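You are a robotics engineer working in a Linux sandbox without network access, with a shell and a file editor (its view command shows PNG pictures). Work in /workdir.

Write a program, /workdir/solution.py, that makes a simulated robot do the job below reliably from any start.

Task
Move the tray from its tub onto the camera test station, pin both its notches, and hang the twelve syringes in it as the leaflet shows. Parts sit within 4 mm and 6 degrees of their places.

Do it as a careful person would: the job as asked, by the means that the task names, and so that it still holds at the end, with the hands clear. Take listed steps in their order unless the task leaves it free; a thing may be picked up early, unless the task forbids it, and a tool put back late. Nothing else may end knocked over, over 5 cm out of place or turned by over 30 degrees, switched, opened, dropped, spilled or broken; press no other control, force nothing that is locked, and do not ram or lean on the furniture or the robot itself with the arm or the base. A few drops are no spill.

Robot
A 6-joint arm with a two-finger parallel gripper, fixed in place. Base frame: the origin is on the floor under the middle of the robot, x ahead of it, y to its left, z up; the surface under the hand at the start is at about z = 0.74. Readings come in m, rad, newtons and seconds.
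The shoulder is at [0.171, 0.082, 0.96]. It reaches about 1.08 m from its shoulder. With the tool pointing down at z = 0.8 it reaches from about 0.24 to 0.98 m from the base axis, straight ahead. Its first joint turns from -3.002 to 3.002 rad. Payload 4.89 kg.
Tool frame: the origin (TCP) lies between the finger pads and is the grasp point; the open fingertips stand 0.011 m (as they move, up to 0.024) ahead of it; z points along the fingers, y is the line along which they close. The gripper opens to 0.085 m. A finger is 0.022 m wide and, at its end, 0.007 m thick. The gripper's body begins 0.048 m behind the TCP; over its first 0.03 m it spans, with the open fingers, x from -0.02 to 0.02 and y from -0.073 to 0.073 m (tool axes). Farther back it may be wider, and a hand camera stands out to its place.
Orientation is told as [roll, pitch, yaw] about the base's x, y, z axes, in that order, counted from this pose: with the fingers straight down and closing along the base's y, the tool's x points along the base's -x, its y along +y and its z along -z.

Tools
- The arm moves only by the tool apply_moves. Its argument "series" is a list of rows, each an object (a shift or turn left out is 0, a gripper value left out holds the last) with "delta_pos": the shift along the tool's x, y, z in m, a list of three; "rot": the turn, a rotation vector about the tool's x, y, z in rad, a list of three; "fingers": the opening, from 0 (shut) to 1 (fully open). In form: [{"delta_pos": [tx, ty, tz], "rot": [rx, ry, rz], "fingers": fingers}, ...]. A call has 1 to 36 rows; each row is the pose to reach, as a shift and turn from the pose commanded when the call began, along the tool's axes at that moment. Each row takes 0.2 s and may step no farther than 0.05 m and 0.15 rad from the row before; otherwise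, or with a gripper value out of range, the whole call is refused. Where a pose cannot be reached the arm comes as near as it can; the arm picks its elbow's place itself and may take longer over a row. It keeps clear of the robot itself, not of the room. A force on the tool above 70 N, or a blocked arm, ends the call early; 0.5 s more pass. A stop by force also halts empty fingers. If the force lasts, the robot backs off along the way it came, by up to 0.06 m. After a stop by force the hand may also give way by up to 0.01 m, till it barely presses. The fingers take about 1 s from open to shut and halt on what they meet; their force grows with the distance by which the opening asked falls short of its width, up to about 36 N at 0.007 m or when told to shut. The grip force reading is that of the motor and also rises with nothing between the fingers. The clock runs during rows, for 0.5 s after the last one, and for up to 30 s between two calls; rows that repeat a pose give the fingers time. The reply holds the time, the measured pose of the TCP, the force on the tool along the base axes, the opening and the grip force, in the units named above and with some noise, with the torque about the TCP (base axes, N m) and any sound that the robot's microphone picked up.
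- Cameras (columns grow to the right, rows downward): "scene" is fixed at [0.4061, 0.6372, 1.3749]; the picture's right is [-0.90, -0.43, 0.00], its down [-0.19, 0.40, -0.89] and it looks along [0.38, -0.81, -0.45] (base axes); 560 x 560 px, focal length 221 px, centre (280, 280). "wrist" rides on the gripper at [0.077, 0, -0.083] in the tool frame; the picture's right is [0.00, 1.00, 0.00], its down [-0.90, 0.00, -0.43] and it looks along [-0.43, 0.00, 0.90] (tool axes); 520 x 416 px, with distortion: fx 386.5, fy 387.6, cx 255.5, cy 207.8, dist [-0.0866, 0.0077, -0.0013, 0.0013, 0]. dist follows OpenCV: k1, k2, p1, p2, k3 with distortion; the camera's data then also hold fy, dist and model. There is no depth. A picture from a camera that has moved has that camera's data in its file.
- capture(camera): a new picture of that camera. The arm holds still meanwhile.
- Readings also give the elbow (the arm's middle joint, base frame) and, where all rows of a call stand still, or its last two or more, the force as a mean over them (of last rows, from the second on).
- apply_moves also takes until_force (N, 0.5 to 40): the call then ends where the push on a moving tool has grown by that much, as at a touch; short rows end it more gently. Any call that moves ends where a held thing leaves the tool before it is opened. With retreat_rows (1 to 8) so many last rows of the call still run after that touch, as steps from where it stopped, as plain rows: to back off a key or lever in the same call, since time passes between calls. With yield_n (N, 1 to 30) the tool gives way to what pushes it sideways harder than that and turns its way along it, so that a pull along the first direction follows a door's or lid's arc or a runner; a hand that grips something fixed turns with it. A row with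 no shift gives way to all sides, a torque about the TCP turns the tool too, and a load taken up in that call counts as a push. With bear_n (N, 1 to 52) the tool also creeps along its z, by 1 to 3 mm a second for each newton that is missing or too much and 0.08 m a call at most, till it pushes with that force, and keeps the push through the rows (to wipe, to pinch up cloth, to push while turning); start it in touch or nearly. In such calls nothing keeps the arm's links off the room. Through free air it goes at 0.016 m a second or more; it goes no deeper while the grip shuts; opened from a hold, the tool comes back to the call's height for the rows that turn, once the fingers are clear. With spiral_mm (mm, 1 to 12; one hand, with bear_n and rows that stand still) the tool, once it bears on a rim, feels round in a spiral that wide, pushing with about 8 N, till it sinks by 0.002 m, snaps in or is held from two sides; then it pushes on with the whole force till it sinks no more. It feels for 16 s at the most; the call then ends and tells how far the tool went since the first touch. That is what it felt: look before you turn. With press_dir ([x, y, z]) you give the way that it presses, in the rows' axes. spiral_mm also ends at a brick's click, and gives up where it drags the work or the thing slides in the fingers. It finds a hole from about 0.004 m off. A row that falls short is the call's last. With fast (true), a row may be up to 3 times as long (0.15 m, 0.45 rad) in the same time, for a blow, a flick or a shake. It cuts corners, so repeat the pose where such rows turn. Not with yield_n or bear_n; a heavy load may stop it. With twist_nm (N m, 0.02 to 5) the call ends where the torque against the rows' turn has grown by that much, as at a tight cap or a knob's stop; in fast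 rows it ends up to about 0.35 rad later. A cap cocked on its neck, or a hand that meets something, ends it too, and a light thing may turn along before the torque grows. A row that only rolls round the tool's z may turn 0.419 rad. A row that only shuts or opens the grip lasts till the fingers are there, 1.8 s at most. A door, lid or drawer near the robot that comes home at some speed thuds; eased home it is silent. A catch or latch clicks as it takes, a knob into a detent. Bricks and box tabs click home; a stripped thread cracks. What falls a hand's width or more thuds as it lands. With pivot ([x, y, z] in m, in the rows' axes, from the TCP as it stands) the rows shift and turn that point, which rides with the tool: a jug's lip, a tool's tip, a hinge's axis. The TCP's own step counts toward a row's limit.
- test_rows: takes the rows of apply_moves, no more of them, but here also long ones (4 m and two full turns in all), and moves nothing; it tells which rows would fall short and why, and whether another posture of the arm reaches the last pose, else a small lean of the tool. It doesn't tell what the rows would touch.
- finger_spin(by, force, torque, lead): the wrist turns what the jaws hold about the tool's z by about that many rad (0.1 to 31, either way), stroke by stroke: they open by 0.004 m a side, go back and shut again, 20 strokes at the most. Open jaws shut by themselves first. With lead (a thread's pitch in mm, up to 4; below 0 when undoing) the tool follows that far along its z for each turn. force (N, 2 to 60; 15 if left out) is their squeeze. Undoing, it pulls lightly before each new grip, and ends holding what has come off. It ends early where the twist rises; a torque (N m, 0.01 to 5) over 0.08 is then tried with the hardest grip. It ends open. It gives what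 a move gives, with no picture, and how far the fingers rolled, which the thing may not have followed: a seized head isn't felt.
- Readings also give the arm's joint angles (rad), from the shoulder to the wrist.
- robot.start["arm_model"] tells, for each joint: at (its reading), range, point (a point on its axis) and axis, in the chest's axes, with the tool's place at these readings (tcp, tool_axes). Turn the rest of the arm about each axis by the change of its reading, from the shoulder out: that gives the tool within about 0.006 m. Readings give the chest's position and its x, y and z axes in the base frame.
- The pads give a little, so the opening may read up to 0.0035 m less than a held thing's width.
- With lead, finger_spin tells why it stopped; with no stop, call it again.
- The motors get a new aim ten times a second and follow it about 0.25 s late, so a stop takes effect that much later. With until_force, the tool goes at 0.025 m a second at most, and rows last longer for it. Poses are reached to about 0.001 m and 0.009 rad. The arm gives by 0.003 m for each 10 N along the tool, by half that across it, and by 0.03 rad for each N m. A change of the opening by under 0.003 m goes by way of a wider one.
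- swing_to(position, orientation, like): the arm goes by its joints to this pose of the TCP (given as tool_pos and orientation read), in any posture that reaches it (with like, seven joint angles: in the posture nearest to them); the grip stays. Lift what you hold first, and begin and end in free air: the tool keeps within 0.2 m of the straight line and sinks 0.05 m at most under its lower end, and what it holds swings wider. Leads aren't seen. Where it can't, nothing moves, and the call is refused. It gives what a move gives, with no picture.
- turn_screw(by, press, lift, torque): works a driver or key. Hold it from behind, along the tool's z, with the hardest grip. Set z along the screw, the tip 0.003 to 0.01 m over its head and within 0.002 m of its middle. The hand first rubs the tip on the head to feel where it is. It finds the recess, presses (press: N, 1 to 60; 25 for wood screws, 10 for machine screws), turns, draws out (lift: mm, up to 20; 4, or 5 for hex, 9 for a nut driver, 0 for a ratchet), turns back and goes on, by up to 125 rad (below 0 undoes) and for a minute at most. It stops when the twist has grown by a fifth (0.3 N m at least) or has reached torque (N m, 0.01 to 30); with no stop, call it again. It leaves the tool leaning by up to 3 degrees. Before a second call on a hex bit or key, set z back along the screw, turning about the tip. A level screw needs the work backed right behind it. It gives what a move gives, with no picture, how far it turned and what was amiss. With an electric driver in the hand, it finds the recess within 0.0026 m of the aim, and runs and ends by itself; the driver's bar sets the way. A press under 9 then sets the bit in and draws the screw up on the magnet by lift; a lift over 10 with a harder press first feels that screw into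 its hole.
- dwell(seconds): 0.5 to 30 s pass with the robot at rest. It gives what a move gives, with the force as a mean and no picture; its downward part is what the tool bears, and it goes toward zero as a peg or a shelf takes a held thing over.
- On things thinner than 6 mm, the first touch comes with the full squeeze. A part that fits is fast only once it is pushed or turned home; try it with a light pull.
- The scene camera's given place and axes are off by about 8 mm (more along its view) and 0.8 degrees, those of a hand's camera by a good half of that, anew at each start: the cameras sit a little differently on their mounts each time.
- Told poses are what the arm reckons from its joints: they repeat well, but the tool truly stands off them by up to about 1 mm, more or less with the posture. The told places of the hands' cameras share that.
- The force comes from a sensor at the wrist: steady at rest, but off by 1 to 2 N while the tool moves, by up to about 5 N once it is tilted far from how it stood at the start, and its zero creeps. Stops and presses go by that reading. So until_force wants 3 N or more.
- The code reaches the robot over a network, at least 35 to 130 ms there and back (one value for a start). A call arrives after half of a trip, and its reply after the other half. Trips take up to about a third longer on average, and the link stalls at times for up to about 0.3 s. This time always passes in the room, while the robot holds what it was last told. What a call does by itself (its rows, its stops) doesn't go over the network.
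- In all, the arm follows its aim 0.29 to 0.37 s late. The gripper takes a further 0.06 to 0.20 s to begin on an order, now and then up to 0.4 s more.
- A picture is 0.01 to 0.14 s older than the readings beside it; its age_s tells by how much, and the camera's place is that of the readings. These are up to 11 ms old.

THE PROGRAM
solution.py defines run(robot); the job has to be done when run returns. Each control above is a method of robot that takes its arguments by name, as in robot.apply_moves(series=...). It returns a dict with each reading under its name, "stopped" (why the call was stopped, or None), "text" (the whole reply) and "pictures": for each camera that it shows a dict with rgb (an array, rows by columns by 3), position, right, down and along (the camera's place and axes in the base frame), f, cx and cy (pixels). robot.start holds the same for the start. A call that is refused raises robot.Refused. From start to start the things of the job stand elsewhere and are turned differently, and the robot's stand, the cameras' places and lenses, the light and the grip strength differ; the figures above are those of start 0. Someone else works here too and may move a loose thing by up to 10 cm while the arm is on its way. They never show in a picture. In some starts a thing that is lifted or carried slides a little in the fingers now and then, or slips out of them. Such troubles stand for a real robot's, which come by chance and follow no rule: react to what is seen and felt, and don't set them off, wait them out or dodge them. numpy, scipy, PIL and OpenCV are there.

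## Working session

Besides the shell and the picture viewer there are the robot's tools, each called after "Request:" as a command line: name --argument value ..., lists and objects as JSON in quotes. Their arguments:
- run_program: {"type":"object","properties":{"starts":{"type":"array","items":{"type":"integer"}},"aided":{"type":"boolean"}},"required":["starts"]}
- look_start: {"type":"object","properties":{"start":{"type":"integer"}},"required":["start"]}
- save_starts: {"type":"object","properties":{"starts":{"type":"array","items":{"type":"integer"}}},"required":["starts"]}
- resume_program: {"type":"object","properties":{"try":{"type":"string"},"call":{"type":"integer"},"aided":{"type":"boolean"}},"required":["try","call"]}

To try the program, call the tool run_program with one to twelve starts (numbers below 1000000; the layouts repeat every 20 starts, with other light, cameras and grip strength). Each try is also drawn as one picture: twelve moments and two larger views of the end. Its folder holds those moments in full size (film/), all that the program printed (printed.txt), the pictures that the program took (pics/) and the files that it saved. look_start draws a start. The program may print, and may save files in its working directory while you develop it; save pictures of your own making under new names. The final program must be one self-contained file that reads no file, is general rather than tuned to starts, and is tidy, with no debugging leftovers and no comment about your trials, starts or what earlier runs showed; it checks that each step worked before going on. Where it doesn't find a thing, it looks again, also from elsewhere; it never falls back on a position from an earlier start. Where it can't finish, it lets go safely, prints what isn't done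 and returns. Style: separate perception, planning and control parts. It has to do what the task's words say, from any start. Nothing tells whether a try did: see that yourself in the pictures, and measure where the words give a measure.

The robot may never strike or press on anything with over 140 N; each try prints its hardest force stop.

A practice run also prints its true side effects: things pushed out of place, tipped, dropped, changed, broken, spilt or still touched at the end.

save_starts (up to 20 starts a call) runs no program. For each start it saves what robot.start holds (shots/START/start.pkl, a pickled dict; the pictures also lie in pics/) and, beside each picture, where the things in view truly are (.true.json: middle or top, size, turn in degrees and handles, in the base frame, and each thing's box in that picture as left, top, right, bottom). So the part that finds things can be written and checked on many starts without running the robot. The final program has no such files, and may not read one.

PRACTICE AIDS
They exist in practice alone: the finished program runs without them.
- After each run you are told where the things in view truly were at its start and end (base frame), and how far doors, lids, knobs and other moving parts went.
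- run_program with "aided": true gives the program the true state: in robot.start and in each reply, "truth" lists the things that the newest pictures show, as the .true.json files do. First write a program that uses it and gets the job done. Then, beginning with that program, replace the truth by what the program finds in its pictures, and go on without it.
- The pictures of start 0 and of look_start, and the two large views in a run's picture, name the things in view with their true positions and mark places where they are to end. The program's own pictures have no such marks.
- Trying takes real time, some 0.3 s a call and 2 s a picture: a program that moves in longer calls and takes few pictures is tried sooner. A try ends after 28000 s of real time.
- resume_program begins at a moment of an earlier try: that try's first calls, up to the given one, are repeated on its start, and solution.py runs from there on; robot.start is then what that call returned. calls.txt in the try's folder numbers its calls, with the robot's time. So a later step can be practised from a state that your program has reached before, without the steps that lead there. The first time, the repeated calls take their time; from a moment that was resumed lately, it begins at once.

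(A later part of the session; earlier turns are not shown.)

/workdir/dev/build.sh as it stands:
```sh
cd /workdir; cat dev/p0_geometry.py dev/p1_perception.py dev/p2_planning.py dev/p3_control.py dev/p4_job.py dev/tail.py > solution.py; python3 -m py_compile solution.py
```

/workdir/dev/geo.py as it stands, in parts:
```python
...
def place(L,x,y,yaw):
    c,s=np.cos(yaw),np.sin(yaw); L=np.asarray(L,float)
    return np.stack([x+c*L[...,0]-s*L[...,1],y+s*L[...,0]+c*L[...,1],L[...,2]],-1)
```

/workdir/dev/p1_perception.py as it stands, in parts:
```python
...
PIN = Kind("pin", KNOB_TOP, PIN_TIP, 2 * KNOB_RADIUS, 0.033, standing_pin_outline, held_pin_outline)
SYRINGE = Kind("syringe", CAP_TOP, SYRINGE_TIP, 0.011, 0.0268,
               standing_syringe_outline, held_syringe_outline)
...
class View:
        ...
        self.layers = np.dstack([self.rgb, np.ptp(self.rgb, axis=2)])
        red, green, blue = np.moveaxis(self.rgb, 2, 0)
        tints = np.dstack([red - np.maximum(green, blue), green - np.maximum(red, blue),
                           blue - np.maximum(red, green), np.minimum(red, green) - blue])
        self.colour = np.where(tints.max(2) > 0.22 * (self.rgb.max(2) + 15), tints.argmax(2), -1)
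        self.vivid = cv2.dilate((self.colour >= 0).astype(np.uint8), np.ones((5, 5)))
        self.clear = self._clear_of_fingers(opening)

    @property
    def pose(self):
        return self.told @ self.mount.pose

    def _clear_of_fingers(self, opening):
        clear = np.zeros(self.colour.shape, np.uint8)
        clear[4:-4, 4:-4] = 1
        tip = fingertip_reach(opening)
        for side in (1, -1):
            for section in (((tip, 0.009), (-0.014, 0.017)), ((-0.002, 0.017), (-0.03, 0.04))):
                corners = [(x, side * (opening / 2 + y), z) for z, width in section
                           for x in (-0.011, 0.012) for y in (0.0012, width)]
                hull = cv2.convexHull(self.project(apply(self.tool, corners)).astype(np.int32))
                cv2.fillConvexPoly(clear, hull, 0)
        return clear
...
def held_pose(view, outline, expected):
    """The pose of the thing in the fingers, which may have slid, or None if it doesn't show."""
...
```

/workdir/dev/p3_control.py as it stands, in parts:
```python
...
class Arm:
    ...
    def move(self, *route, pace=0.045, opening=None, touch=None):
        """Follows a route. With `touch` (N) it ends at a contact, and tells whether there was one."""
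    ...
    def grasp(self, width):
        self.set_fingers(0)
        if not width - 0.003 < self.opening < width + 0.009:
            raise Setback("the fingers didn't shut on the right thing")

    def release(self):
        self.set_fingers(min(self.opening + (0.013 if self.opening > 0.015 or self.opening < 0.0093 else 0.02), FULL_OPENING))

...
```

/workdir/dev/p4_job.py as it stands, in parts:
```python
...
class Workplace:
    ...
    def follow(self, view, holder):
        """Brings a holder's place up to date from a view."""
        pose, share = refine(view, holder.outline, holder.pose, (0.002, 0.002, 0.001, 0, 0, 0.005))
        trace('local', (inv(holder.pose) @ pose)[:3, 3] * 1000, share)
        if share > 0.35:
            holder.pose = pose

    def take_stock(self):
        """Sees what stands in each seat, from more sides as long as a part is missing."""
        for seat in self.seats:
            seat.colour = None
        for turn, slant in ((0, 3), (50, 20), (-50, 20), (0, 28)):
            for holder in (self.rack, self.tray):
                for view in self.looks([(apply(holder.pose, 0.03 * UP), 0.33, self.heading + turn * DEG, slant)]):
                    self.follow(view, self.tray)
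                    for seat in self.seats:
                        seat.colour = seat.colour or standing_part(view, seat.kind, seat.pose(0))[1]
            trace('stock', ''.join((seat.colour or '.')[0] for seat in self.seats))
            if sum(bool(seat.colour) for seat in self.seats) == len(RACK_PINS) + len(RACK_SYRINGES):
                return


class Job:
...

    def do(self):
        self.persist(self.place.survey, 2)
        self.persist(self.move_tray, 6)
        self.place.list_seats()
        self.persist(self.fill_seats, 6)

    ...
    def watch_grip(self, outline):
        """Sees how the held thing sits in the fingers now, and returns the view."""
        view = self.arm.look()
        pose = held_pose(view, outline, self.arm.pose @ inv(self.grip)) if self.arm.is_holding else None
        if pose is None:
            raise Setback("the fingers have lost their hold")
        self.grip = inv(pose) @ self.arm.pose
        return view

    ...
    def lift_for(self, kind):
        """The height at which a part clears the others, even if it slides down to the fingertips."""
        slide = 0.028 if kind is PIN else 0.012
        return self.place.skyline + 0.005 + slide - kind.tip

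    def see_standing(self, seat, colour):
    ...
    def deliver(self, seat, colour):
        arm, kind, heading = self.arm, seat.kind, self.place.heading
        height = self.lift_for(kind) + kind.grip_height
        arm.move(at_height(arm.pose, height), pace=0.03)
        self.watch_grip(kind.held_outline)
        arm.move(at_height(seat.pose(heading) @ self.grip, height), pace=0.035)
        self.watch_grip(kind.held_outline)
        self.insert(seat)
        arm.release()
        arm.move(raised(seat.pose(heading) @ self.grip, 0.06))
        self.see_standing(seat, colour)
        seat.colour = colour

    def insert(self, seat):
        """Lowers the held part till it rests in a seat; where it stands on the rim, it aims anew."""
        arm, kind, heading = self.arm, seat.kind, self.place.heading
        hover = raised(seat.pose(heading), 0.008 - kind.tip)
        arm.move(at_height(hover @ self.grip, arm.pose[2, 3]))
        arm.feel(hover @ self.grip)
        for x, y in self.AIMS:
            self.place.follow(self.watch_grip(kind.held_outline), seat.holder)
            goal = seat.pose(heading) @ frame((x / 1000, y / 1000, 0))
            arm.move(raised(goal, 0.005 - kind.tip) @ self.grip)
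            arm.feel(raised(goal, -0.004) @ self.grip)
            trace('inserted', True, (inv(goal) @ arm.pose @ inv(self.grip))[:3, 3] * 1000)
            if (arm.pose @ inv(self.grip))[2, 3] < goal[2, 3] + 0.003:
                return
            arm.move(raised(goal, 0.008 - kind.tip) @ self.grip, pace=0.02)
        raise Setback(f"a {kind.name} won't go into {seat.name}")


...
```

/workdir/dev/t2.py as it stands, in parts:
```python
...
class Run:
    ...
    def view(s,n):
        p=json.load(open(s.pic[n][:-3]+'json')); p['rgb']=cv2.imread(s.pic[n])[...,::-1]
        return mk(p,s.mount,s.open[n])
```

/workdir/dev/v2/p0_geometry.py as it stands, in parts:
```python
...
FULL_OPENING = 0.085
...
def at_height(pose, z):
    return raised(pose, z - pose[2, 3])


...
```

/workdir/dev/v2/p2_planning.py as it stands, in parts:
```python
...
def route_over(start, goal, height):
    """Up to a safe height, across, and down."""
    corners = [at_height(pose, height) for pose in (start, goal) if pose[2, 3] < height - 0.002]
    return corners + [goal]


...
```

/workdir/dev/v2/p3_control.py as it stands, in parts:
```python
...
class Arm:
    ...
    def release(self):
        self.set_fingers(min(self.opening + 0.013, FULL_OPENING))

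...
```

Request:
run_program --starts '[40,36]' --aided true

```text
start 40: the program ran to its end; ended at 498 s after 285 calls; force stops 0; side effects: none; picture: runs/012_start40/film.png
truly, at the start (base frame, m): wide-bore test tray middle [1.042, 0.114, 0.826], turned -151.0 degrees; locating pin middle [0.548, -0.216, 0.841], turned 45.0 degrees; locating pin middle [0.506, -0.258, 0.841], turned 45.0 degrees; red test syringe middle [0.718, -0.357, 0.815], turned 45.0 degrees; red test syringe middle [0.679, -0.318, 0.815], turned 45.0 degrees; red test syringe middle [0.64, -0.279, 0.815], turned 45.0 degrees; red test syringe middle [0.601, -0.24, 0.815], turned 45.0 degrees; blue test syringe middle [0.682, -0.392, 0.815], turned 45.0 degrees; blue test syringe middle [0.643, -0.354, 0.815], turned 45.0 degrees; blue test syringe middle [0.605, -0.315, 0.815], turned 45.0 degrees; blue test syringe middle [0.566, -0.276, 0.815], turned 45.0 degrees; green test syringe middle [0.647, -0.428, 0.815], turned 45.0 degrees; green test syringe middle [0.608, -0.389, 0.815], turned 45.0 degrees; green test syringe middle [0.569, -0.35, 0.815], turned 45.0 degrees; green test syringe middle [0.53, -0.311, 0.815], turned 45.0 degrees
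truly, at the end (base frame, m): wide-bore test tray middle [0.795, -0.123, 0.845], turned -135.0 degrees; locating pin middle [0.881, -0.038, 0.834], turned 45.0 degrees; locating pin middle [0.71, -0.21, 0.834], turned 45.0 degrees; red test syringe middle [0.783, -0.039, 0.827], turned 45.0 degrees; red test syringe middle [0.74, -0.14, 0.827], turned 45.0 degrees; red test syringe middle [0.801, -0.153, 0.827], turned 45.0 degrees; red test syringe middle [0.903, -0.111, 0.827], turned 45.0 degrees; blue test syringe middle [0.687, -0.135, 0.827], turned 45.0 degrees; blue test syringe middle [0.837, -0.045, 0.827], turned 45.0 degrees; blue test syringe middle [0.754, -0.201, 0.827], turned 45.0 degrees; blue test syringe middle [0.855, -0.16, 0.827], turned 45.0 degrees; green test syringe middle [0.735, -0.087, 0.827], turned 45.0 degrees; green test syringe middle [0.789, -0.093, 0.827], turned 45.0 degrees; green test syringe middle [0.85, -0.106, 0.827], turned 45.0 degrees; green test syringe middle [0.807, -0.207, 0.827], turned 45.0 degrees; leaflet middle [0.993, -0.423, 0.873], turned -135.0 degrees
Done: the tray is pinned on the station and holds the syringes as the leaflet shows.

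start 36: the program ran to its end; ended at 514 s after 285 calls; force stops 0; side effects: none; picture: runs/012_start36/film.png
truly, at the start (base frame, m): wide-bore test tray middle [0.652, 0.209, 0.826], turned -101.0 degrees; locating pin middle [0.49, -0.365, 0.841], turned 90.0 degrees; locating pin middle [0.49, -0.425, 0.841], turned 90.0 degrees; red test syringe middle [0.71, -0.345, 0.815], turned 90.0 degrees; red test syringe middle [0.655, -0.345, 0.815], turned 90.0 degrees; red test syringe middle [0.6, -0.345, 0.815], turned 90.0 degrees; red test syringe middle [0.545, -0.345, 0.815], turned 90.0 degrees; blue test syringe middle [0.71, -0.395, 0.815], turned 90.0 degrees; blue test syringe middle [0.655, -0.395, 0.815], turned 90.0 degrees; blue test syringe middle [0.6, -0.395, 0.815], turned 90.0 degrees; blue test syringe middle [0.545, -0.395, 0.815], turned 90.0 degrees; green test syringe middle [0.71, -0.445, 0.815], turned 90.0 degrees; green test syringe middle [0.655, -0.445, 0.815], turned 90.0 degrees; green test syringe middle [0.6, -0.445, 0.815], turned 90.0 degrees; green test syringe middle [0.545, -0.445, 0.815], turned 90.0 degrees
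truly, at the end (base frame, m): wide-bore test tray middle [0.599, -0.125, 0.845], turned -90.0 degrees; locating pin middle [0.6, -0.004, 0.834], turned 90.0 degrees; locating pin middle [0.6, -0.245, 0.834], turned 90.0 degrees; red test syringe middle [0.531, -0.074, 0.827], turned 90.0 degrees; red test syringe middle [0.573, -0.176, 0.827], turned 90.0 degrees; red test syringe middle [0.625, -0.142, 0.827], turned 90.0 degrees; red test syringe middle [0.667, -0.04, 0.827], turned 90.0 degrees; blue test syringe middle [0.532, -0.21, 0.827], turned 90.0 degrees; blue test syringe middle [0.574, -0.04, 0.827], turned 90.0 degrees; blue test syringe middle [0.625, -0.211, 0.827], turned 90.0 degrees; blue test syringe middle [0.667, -0.108, 0.827], turned 90.0 degrees; green test syringe middle [0.532, -0.142, 0.827], turned 90.0 degrees; green test syringe middle [0.573, -0.108, 0.827], turned 90.0 degrees; green test syringe middle [0.625, -0.074, 0.827], turned 90.0 degrees; green test syringe middle [0.667, -0.176, 0.827], turned 90.0 degrees; leaflet middle [0.933, -0.046, 0.873], turned -87.0 degrees
Done: the tray is pinned on the station and holds the syringes as the leaflet shows.
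```

```bash
cd /workdir && python3 dev/summ.py runs/012_start* | cut -c1-200; grep -E "^held|^inserted" runs/012_start40/log.txt | cut -c1-130 | sed -n 10,50p; grep -h " w 0.0[01]" runs/012*/log.txt | sed 's/.* w //' | cut -d' ' -f1 | sort | uniq -c; grep -n "SYRINGE row 1" -A34 runs/012_start40/log.txt | sed -n 1,36p | cut -c1-170
```

```text
===== runs/012_start36
                   #41 local [ 0.1282  2.7435 -0.0594] 0.954
                   #43 local [ 0.3585 -2.4552  0.5747] 0.948
  PIN the right no #72 local [-0.3312  2.1219  0.4183] 0.565
  SYRINGE row 3, n #191 local [ 0.7793 -1.7268 -0.073 ] 0.884
  SYRINGE row 4, n #283 local [ 0.286   1.9069 -0.1787] 0.527
  SYRINGE row 4, n #285 local [ 0.1574 -2.5624  0.3107] 0.64
   last #285 Done: the tray is pinned on the station and holds the syringes as the leaflet shows.

===== runs/012_start40
   last #285 Done: the tray is pinned on the station and holds the syringes as the leaflet shows.

held [-0.5275  0.1311 -0.3969] [0.0497 0.0013 0.0028] 0.904 [ 0.7097 -0.2074  0.8519]
inserted True [ 0.7412 -0.003   0.4139]
held [0.0198 0.5742 0.0495] [-0.0202  0.0058 -0.0011] 0.9 [ 0.6014 -0.2389  0.9847]
held [ 0.2332 -0.2285 -0.0546] [-0.0627 -0.0404 -0.0005] 0.926 [ 0.904  -0.1104  0.9846]
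held [-0.2016  0.1728 -0.0028] [ 0.0373  0.049  -0.0001] 0.9 [ 0.9045 -0.111   0.9309]
inserted True [-0.1265  0.1326 -0.0452]
held [0.2247 0.5972 0.0431] [-0.1123 -0.0037  0.    ] 0.95 [ 0.5666 -0.2747  0.9839]
held [ 0.0445 -0.0018  0.2029] [-0.0198 -0.0838 -0.0001] 0.9 [ 0.856  -0.1582  0.9844]
held [-0.2799  0.3563  0.152 ] [ 0.0481  0.0478 -0.0002] 0.925 [ 0.856  -0.159   0.9299]
inserted True [ 0.5682 -0.0548  0.0206]
held [ 0.5366  0.034  -0.2525] [-0.2487 -0.0112 -0.0003] 0.887 [ 0.5308 -0.3105  0.984 ]
held [-0.1939 -0.0575  0.4201] [-0.0736 -0.0311 -0.0004] 0.863 [ 0.8079 -0.2069  0.9843]
held [ 0.0562  0.382  -0.4878] [ 0.0691  0.0279 -0.0003] 0.852 [ 0.8077 -0.2067  0.9306]
inserted True [-0.1313  1.1331 -0.0144]
held [-0.3534 -0.0511 -0.5886] [ 0.0051 -0.0319 -0.0001] 0.887 [ 0.5692 -0.3488  0.9842]
held [ 0.042  -0.04    0.4524] [ 0.02    0.0013 -0.0005] 0.875 [ 0.8517 -0.1062  0.9829]
held [-0.0419 -0.1877 -0.1303] [ 0.0081  0.0378 -0.    ] 0.887 [ 0.8503 -0.1055  0.9304]
inserted True [0.2984 0.2453 0.0037]
held [ 0.2263  1.4443 -0.4336] [ 0.1226 -0.0592 -0.0004] 0.914 [ 0.6417 -0.2786  0.9854]
held [ 0.1953 -0.2976  0.1197] [ 0.0361 -0.0905 -0.0009] 0.887 [ 0.8029 -0.1538  0.9838]
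held [-0.053   0.0692 -0.1239] [-0.0451  0.0158 -0.0005] 0.912 [ 0.8019 -0.1535  0.9306]
inserted True [-0.1297 -0.1376 -0.4604]
held [ 0.1854  0.8877 -0.1133] [-0.1767 -0.0045 -0.0002] 0.914 [ 0.6048 -0.3136  0.9844]
held [-0.0928 -0.315   0.3354] [-0.1341 -0.0246 -0.0007] 0.912 [ 0.755  -0.2021  0.9857]
held [-0.0204  0.2071 -0.334 ] [-0.0101  0.0565 -0.0007] 0.889 [ 0.7544 -0.2008  0.9304]
inserted True [ 0.2747  0.127  -0.1375]
held [ 0.5227  0.7714 -0.1348] [-0.172   0.0219 -0.0002] 0.887 [ 0.6443 -0.3518  0.985 ]
held [-0.1923 -0.3854 -0.1754] [-0.0257 -0.0711 -0.0003] 0.9 [ 0.8391 -0.0447  0.9841]
held [-0.1042  0.0729  0.0209] [ 0.0075  0.0337 -0.0002] 0.887 [ 0.8388 -0.0438  0.9304]
inserted True [-0.0595  0.0769  0.0083]
held [ 0.6674  0.5305 -0.2753] [-0.1106 -0.0493 -0.0004] 0.838 [ 0.6091 -0.3878  0.9855]
held [-0.1639  0.0355  0.0572] [ 0.0468 -0.0101 -0.001 ] 0.9 [ 0.7902 -0.0934  0.9856]
held [-0.1799 -0.0562 -0.1945] [-0.0291  0.0216 -0.0005] 0.838 [ 0.7887 -0.0919  0.93  ]
inserted True [-0.0906 -0.0031 -0.2296]
held [-0.0118  0.7582 -0.1856] [ 0.0872 -0.0808 -0.0001] 0.912 [ 0.6804 -0.3172  0.9846]
held [ 0.241   0.0794 -0.0837] [ 0.0355 -0.0447 -0.0012] 0.889 [ 0.7413 -0.1407  0.9845]
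held [ 0.3662 -0.0569  0.2447] [ 0.05   -0.0002 -0.0009] 0.926 [ 0.7412 -0.1405  0.9314]
inserted True [-0.7697 -0.071  -0.3112]
held [ 0.085   0.7195 -0.2407] [ 0.124  -0.012   0.0002] 0.912 [ 0.7182 -0.3551  0.9851]
held [ 0.1024 -0.3041  0.2676] [ 0.0742 -0.0637 -0.0005] 0.9 [ 0.783  -0.0391  0.9853]
held [ 0.1368  0.0272 -0.2418] [ 0.0291  0.047  -0.0003] 0.9 [ 0.7834 -0.0385  0.9305]
     14 0.008
    168 0.015
     28 0.017
123:SYRINGE row 1, nest 1 red
124-   #78 apply_moves t 151.9 [ 0.6014 -0.2405  0.919 ] [-0.002  0.005 -0.782] F [0.4, 0.2, -0.3] w 0.032 0.1 
125-   #79 capture
126-standing [-0.0931  0.0854  0.3143] [ 1.2708 -3.2583  0.0002] 1.0 red
127-   #80 apply_moves t 153.1 [ 0.6023 -0.2402  0.9006] [-0.005 -0.003 -0.791] F [0.0, 0.1, -0.1] w 0.032 0.1 
128-   #81 apply_moves t 156.0 [ 0.6016 -0.2397  0.8589] [ 0.005  0.002 -0.791] F [0.7, 0.1, -0.4] w 0.032 0.0 
129-   #82 apply_moves t 157.4 [ 0.6016 -0.2397  0.8589] [ 0.005  0.002 -0.791] F [0.3, 0.0, -0.2] w 0.015 32.5 
130-   #83 apply_moves t 159.9 [ 0.601  -0.2391  1.0115] [ 0.005  0.002 -0.791] F [0.4, 0.1, -0.9] w 0.015 33.5 
131-   #84 capture
132-      TRUTH red test syringe [ 0.601 -0.239  0.968] 45.0 0
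133-held [0.0198 0.5742 0.0495] [-0.0202  0.0058 -0.0011] 0.9 [ 0.6014 -0.2389  0.9847]
134-   #85 apply_moves t 163.8 [ 0.9037 -0.1103  1.0114] [ 0.005  0.003 -0.791] F [0.2, -0.1, -0.6] w 0.015 33.1 
135-   #86 capture
136-      TRUTH red test syringe [ 0.904 -0.111  0.968] 45.0 0
137-held [ 0.2332 -0.2285 -0.0546] [-0.0627 -0.0404 -0.0005] 0.926 [ 0.904  -0.1104  0.9846]
138-   #87 apply_moves t 165.0 [ 0.9031 -0.1118  1.0113] [ 0.005  0.002 -0.791] F [0.2, 0.0, -0.3] w 0.015 33.6 
139-   #88 apply_moves t 168.6 [ 0.9042 -0.1112  0.9577] [ 0.005  0.002 -0.791] F [0.6, -0.2, -0.1] w 0.015 33.6 
140-   #89 capture
141-      TRUTH red test syringe [ 0.904 -0.112  0.915] 45.0 0
142-held [-0.2016  0.1728 -0.0028] [ 0.0373  0.049  -0.0001] 0.9 [ 0.9045 -0.111   0.9309]
143-local [-0.2728 -0.1716 -0.6561] 0.994
144-   #90 apply_moves t 169.8 [ 0.9043 -0.1113  0.9546] [ 0.005  0.002 -0.791] F [0.6, 0.2, -0.1] w 0.015 33.6 
145-   #91 apply_moves t 174.8 [ 0.9038 -0.1109  0.8704] [ 0.005  0.002 -0.791] F [0.5, 0.4, 0.3] w 0.015 33.4 stopped in row 20: the force on the tool changed by as much
146-inserted True [-0.1265  0.1326 -0.0452]
147-   #92 apply_moves t 176.0 [ 0.9038 -0.1109  0.8704] [ 0.005  0.002 -0.791] F [0.9, 0.4, 0.1] w 0.029 0.2 
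148-   #93 apply_moves t 177.4 [ 0.9038 -0.1108  0.9305] [ 0.005  0.002 -0.791] F [0.7, -0.3, -0.5] w 0.029 0.1 
149-   #94 capture
150-standing [-0.018   0.0094 -0.2737] [-0.8913  0.8833  0.0001] 1.0 red
151:SYRINGE row 1, nest 3 blue
152-   #95 apply_moves t 181.4 [ 0.5663 -0.276   0.9175] [ 0.005  0.002 -0.791] F [-0.1, 0.0, -0.5] w 0.032 0.0 
153-   #96 capture
154-standing [-0.1276  0.0929  0.1847] [-2.0379 -2.9631 -0.0007] 1.0 blue
155-   #97 apply_moves t 182.7 [ 0.5659 -0.2746  0.9008] [-0.005  0.    -0.782] F [0.3, -0.2, -0.3] w 0.032 0.1 
156-   #98 apply_moves t 185.6 [ 0.5665 -0.275   0.859 ] [ 0.004 -0.004 -0.792] F [0.3, -0.2, -0.3] w 0.032 0.1 
157-   #99 apply_moves t 187.1 [ 0.5665 -0.275   0.8589] [ 0.004 -0.004 -0.792] F [0.2, 0.0, -0.3] w 0.015 33.8 
158-   #100 apply_moves t 189.5 [ 0.5664 -0.2749  1.0108] [ 0.004 -0.003 -0.791] F [1.1, 0.1, -0.5] w 0.015 33.2 
```

```bash
cd /workdir && cat > tmp/a.py <<'E'
__name__='x'; exec(open('/workdir/dev/t2.py').read())
def trace(*a): pass
R=Run('/workdir/runs/012_start40')
L=[]
for n in (84,103):
    while n not in R.pic: n+=1
    v=R.view(n); k=5
    im=(255*(cv2.imread(R.pic[n])/255.)**0.6).astype(np.uint8)
    im=cv2.resize(im,None,fx=k,fy=k,interpolation=cv2.INTER_CUBIC)
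    L.append(im[220*k:416*k,170*k:345*k])
cv2.imwrite('/workdir/tmp/m.png',np.hstack(L))
E
python3 tmp/a.py
```

```text
(no output)
```

View /workdir/tmp/m.png

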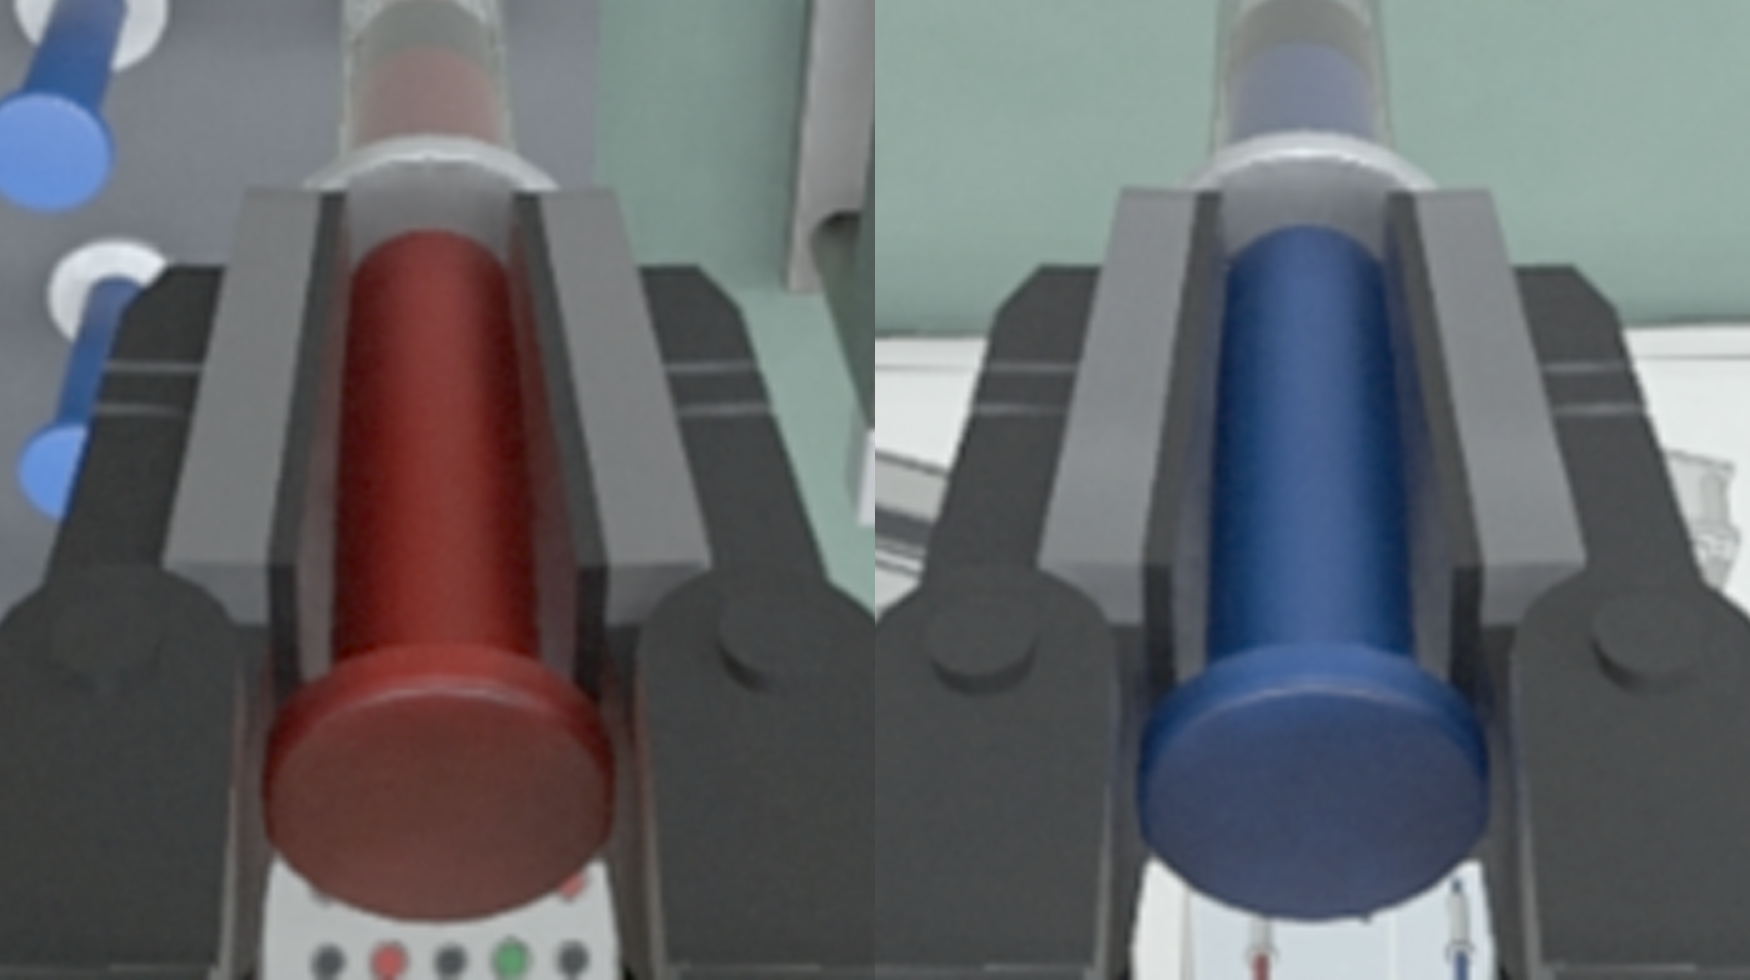

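```bash
cd /workdir && grep -n -E "calibrated|seated|^station|set down" runs/012_start36/log.txt runs/011_start36/log.txt | cut -c1-220;  sed -n '/^PIN the left/,/^SYRINGE/p' runs/012_start36/log.txt | grep -v apply_moves | cut -c1-170;  sed -n '/^PIN the left/,/^SYRINGE/p' runs/011_start36/log.txt | grep -E "local|inserted|standing" | cut -c1-170; grep -h "^local" runs/012_start36/log.txt | tr '\n' ';'
```

```text
runs/012_start36/log.txt:11:calibrated [ 0.0024  0.0038 -0.0097 -0.0026 -0.0026  0.0038] [ 0.5986 -0.3943  0.8321] -90.398 [0.99, 0.95, 0.92, 0.98] 3
runs/012_start36/log.txt:17:station 0.635 [ 0.5981 -0.1249  0.8244] -90.357 [0.98]
runs/012_start36/log.txt:18:calibrated [ 0.0022  0.0035 -0.0096 -0.0033 -0.0021  0.0041] [ 0.5981 -0.1248  0.8244] -90.367
runs/012_start36/log.txt:50:set down [0.3803 0.0891 2.9894]
runs/012_start36/log.txt:59:seated [-0.0064 -0.6923  0.6315 -0.0069 -0.7722  0.1294] 0.145 [ 0.0024  0.0038 -0.0098 -0.0026 -0.0029  0.0064]
runs/011_start36/log.txt:10:calibrated [ 0.0023  0.0037 -0.0096 -0.0027 -0.0027  0.0034] [ 0.5986 -0.3944  0.832 ] -90.371 [0.99, 0.96, 0.92, 0.99] 3
runs/011_start36/log.txt:15:station 0.639 [ 0.5981 -0.125   0.8243] -90.344 [0.99]
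runs/011_start36/log.txt:16:calibrated [ 0.002   0.0035 -0.0096 -0.0032 -0.0017  0.0024] [ 0.5981 -0.1249  0.8243] -90.28
runs/011_start36/log.txt:44:set down [-0.1568 -0.3254  0.6645]
runs/011_start36/log.txt:52:seated [ 0.3846 -0.7095  0.6302  0.384  -0.5215  0.1217] 0.121 [ 0.002   0.0038 -0.0096 -0.0026 -0.0017  0.0027]
PIN the left notch yellow
   #45 capture
standing [-0.273  -0.762   0.3217] [ 2.202   5.8245 -0.0075] 1.0 yellow
   #50 capture
      TRUTH locating pin [ 0.489 -0.366  0.95 ] 90.0 0
held [ 0.337  -0.2459  0.4046] [ 0.0096 -0.0854 -0.0004] 0.976 [ 0.4887 -0.365   0.9415]
   #52 capture
      TRUTH locating pin [ 0.601 -0.004  0.95 ] 90.0 0
held [ 0.4208 -0.0192 -0.6119] [ 0.0215 -0.0428 -0.0008] 0.94 [ 0.6    -0.0038  0.9418]
   #55 capture
      TRUTH locating pin [ 0.6   -0.004  0.861] 90.0 0
held [-0.0788  0.2981  0.2972] [-0.0717  0.0732 -0.0037] 0.885 [ 0.5991 -0.0038  0.853 ]
local [-0.4102 -0.4071 -0.0849] 0.523
inserted True [0.1826 0.2787 1.1596]
   #60 capture
standing [-0.5854  0.0562  0.3787] [-3.6455  9.3629  0.0067] 1.0 yellow
PIN the right notch yellow
   #62 capture
standing [ 0.3992 -0.5754  0.3144] [ 2.5936  6.8648 -0.006 ] 1.0 yellow
   #67 capture
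      TRUTH locating pin [ 0.49  -0.424  0.95 ] 90.0 0
held [ 0.1724 -0.8299  0.5326] [-0.0676 -0.075  -0.002 ] 0.94 [ 0.4888 -0.4234  0.9416]
   #69 capture
      TRUTH locating pin [ 0.597 -0.246  0.95 ] 90.0 0
held [ 0.6214  0.0296 -0.8229] [-0.0041 -0.0706 -0.    ] 0.964 [ 0.5966 -0.2452  0.9412]
   #72 capture
      TRUTH locating pin [ 0.597 -0.246  0.861] 90.0 0
held [-0.4933 -0.2779  0.4832] [0.1174 0.0262 0.0011] 0.94 [ 0.5961 -0.2455  0.8524]
local [-0.3312  2.1219  0.4183] 0.565
inserted True [0.6655 0.0881 0.8354]
   #77 capture
standing [0.0384 0.3049 0.2746] [2.9561 6.538  0.0018] 1.0 yellow
SYRINGE row 1, nest 1 red
standing [-0.1467 -0.2936  0.286 ] [ 0.0211  4.6059 -0.0076] 1.0 yellow
local [-0.1346  0.2198  0.0683] 0.531
inserted True [-0.2797  0.1242  1.0269]
standing [-0.8195  0.1177  0.3425] [-3.9885  7.9147  0.0052] 1.0 yellow
standing [ 0.4322 -0.3601  0.2739] [ 0.1507  4.6522 -0.0002] 1.0 yellow
local [-0.6884  1.4437  0.1545] 0.554
inserted True [0.0901 0.1069 1.0811]
standing [-0.2397 -0.1036  0.2821] [ 3.962   6.9603 -0.0095] 1.0 yellow
local [ 0.1282  2.7435 -0.0594] 0.954;local [ 0.3585 -2.4552  0.5747] 0.948;local [-0.4102 -0.4071 -0.0849] 0.523;local [-0.3312  2.1219  0.4183] 0.565;local [-1.2496 -1.2268 -0.5841] 0.985;local [-0.0767  0.9516 -0.0289] 0.931;local [-0.1722  0.7187  0.146 ] 0.875;local [ 0.5989 -1.1684 -0.1725] 0.807;local [-0.2837  0.5094 -0.0381] 0.818;local [-0.0106  0.739   0.2348] 0.765;local [ 0.7793 -1.7268 -0.073 ] 0.884;local [-0.0883  0.7281  0.0045] 0.853;local [-0.1716  0.7688  0.0191] 0.779;local [ 0.3387 -1.2374 -0.2057] 0.72;local [ 0.1013  0.6813 -0.05  ] 0.741;local [-0.1814  0.9766  0.3796] 0.611;local [ 0.286   1.9069 -0.1787] 0.527;local [ 0.1574 -2.5624  0.3107] 0.64;
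```

```bash
cd /workdir && python3 - <<'E'
def sub(f,a,b):
    s=open(f).read(); assert a in s,(f,a); open(f,'w').write(s.replace(a,b))
sub('dev/p1_perception.py','0.011, 0.0268,','0.015, 0.0268,')
sub('dev/p3_control.py','if not width - 0.003 < self.opening < width + 0.009:','if abs(self.opening - width) > 0.004:')
sub('dev/p3_control.py','min(self.opening + (0.013 if self.opening > 0.015 or self.opening < 0.0093 else 0.02), FULL_OPENING)','min(self.opening + 0.013, FULL_OPENING)')
sub('dev/p4_job.py','''        """The height at which a part clears the others, even if it slides down to the fingertips."""
        slide = 0.028 if kind is PIN else 0.012
        return self.place.skyline + 0.005 + slide - kind.tip
''','''        """The height at which a part clears the others, even if it slides a little."""
        return self.place.skyline + 0.017 - kind.tip
''')
sub('dev/p4_job.py','''        height = self.lift_for(kind) + kind.grip_height
        arm.move(at_height(arm.pose, height), pace=0.03)
        self.watch_grip(kind.held_outline)
        arm.move(at_height(seat.pose(heading) @ self.grip, height), pace=0.035)
''','''        lift = self.lift_for(kind)
        arm.move(at_height(self.held, lift) @ self.grip, pace=0.03)
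        self.watch_grip(kind.held_outline)
        arm.move(*[pose @ self.grip for pose in route_over(self.held, at_height(seat.pose(heading), lift), lift)], pace=0.035)
''')
sub('dev/p2_planning.py','if pose[2, 3] < height - 0.002]','if pose[2, 3] < height - 0.003]')
sub('dev/p4_job.py','''    def do(self):
''','''    @property
    def held(self):
        """The pose of the thing in the fingers."""
        return self.arm.pose @ inv(self.grip)

    def do(self):
''')
sub('dev/p4_job.py','held_pose(view, outline, self.arm.pose @ inv(self.grip))','held_pose(view, outline, self.held)')
sub('dev/p4_job.py','if (arm.pose @ inv(self.grip))[2, 3] <','if self.held[2, 3] <')
sub('dev/p4_job.py','''                    self.follow(view, self.tray)
''','''                    if holder is self.tray:
                        self.follow(view, holder)
''')
E
sh dev/build.sh
```

```text
(no output)
```

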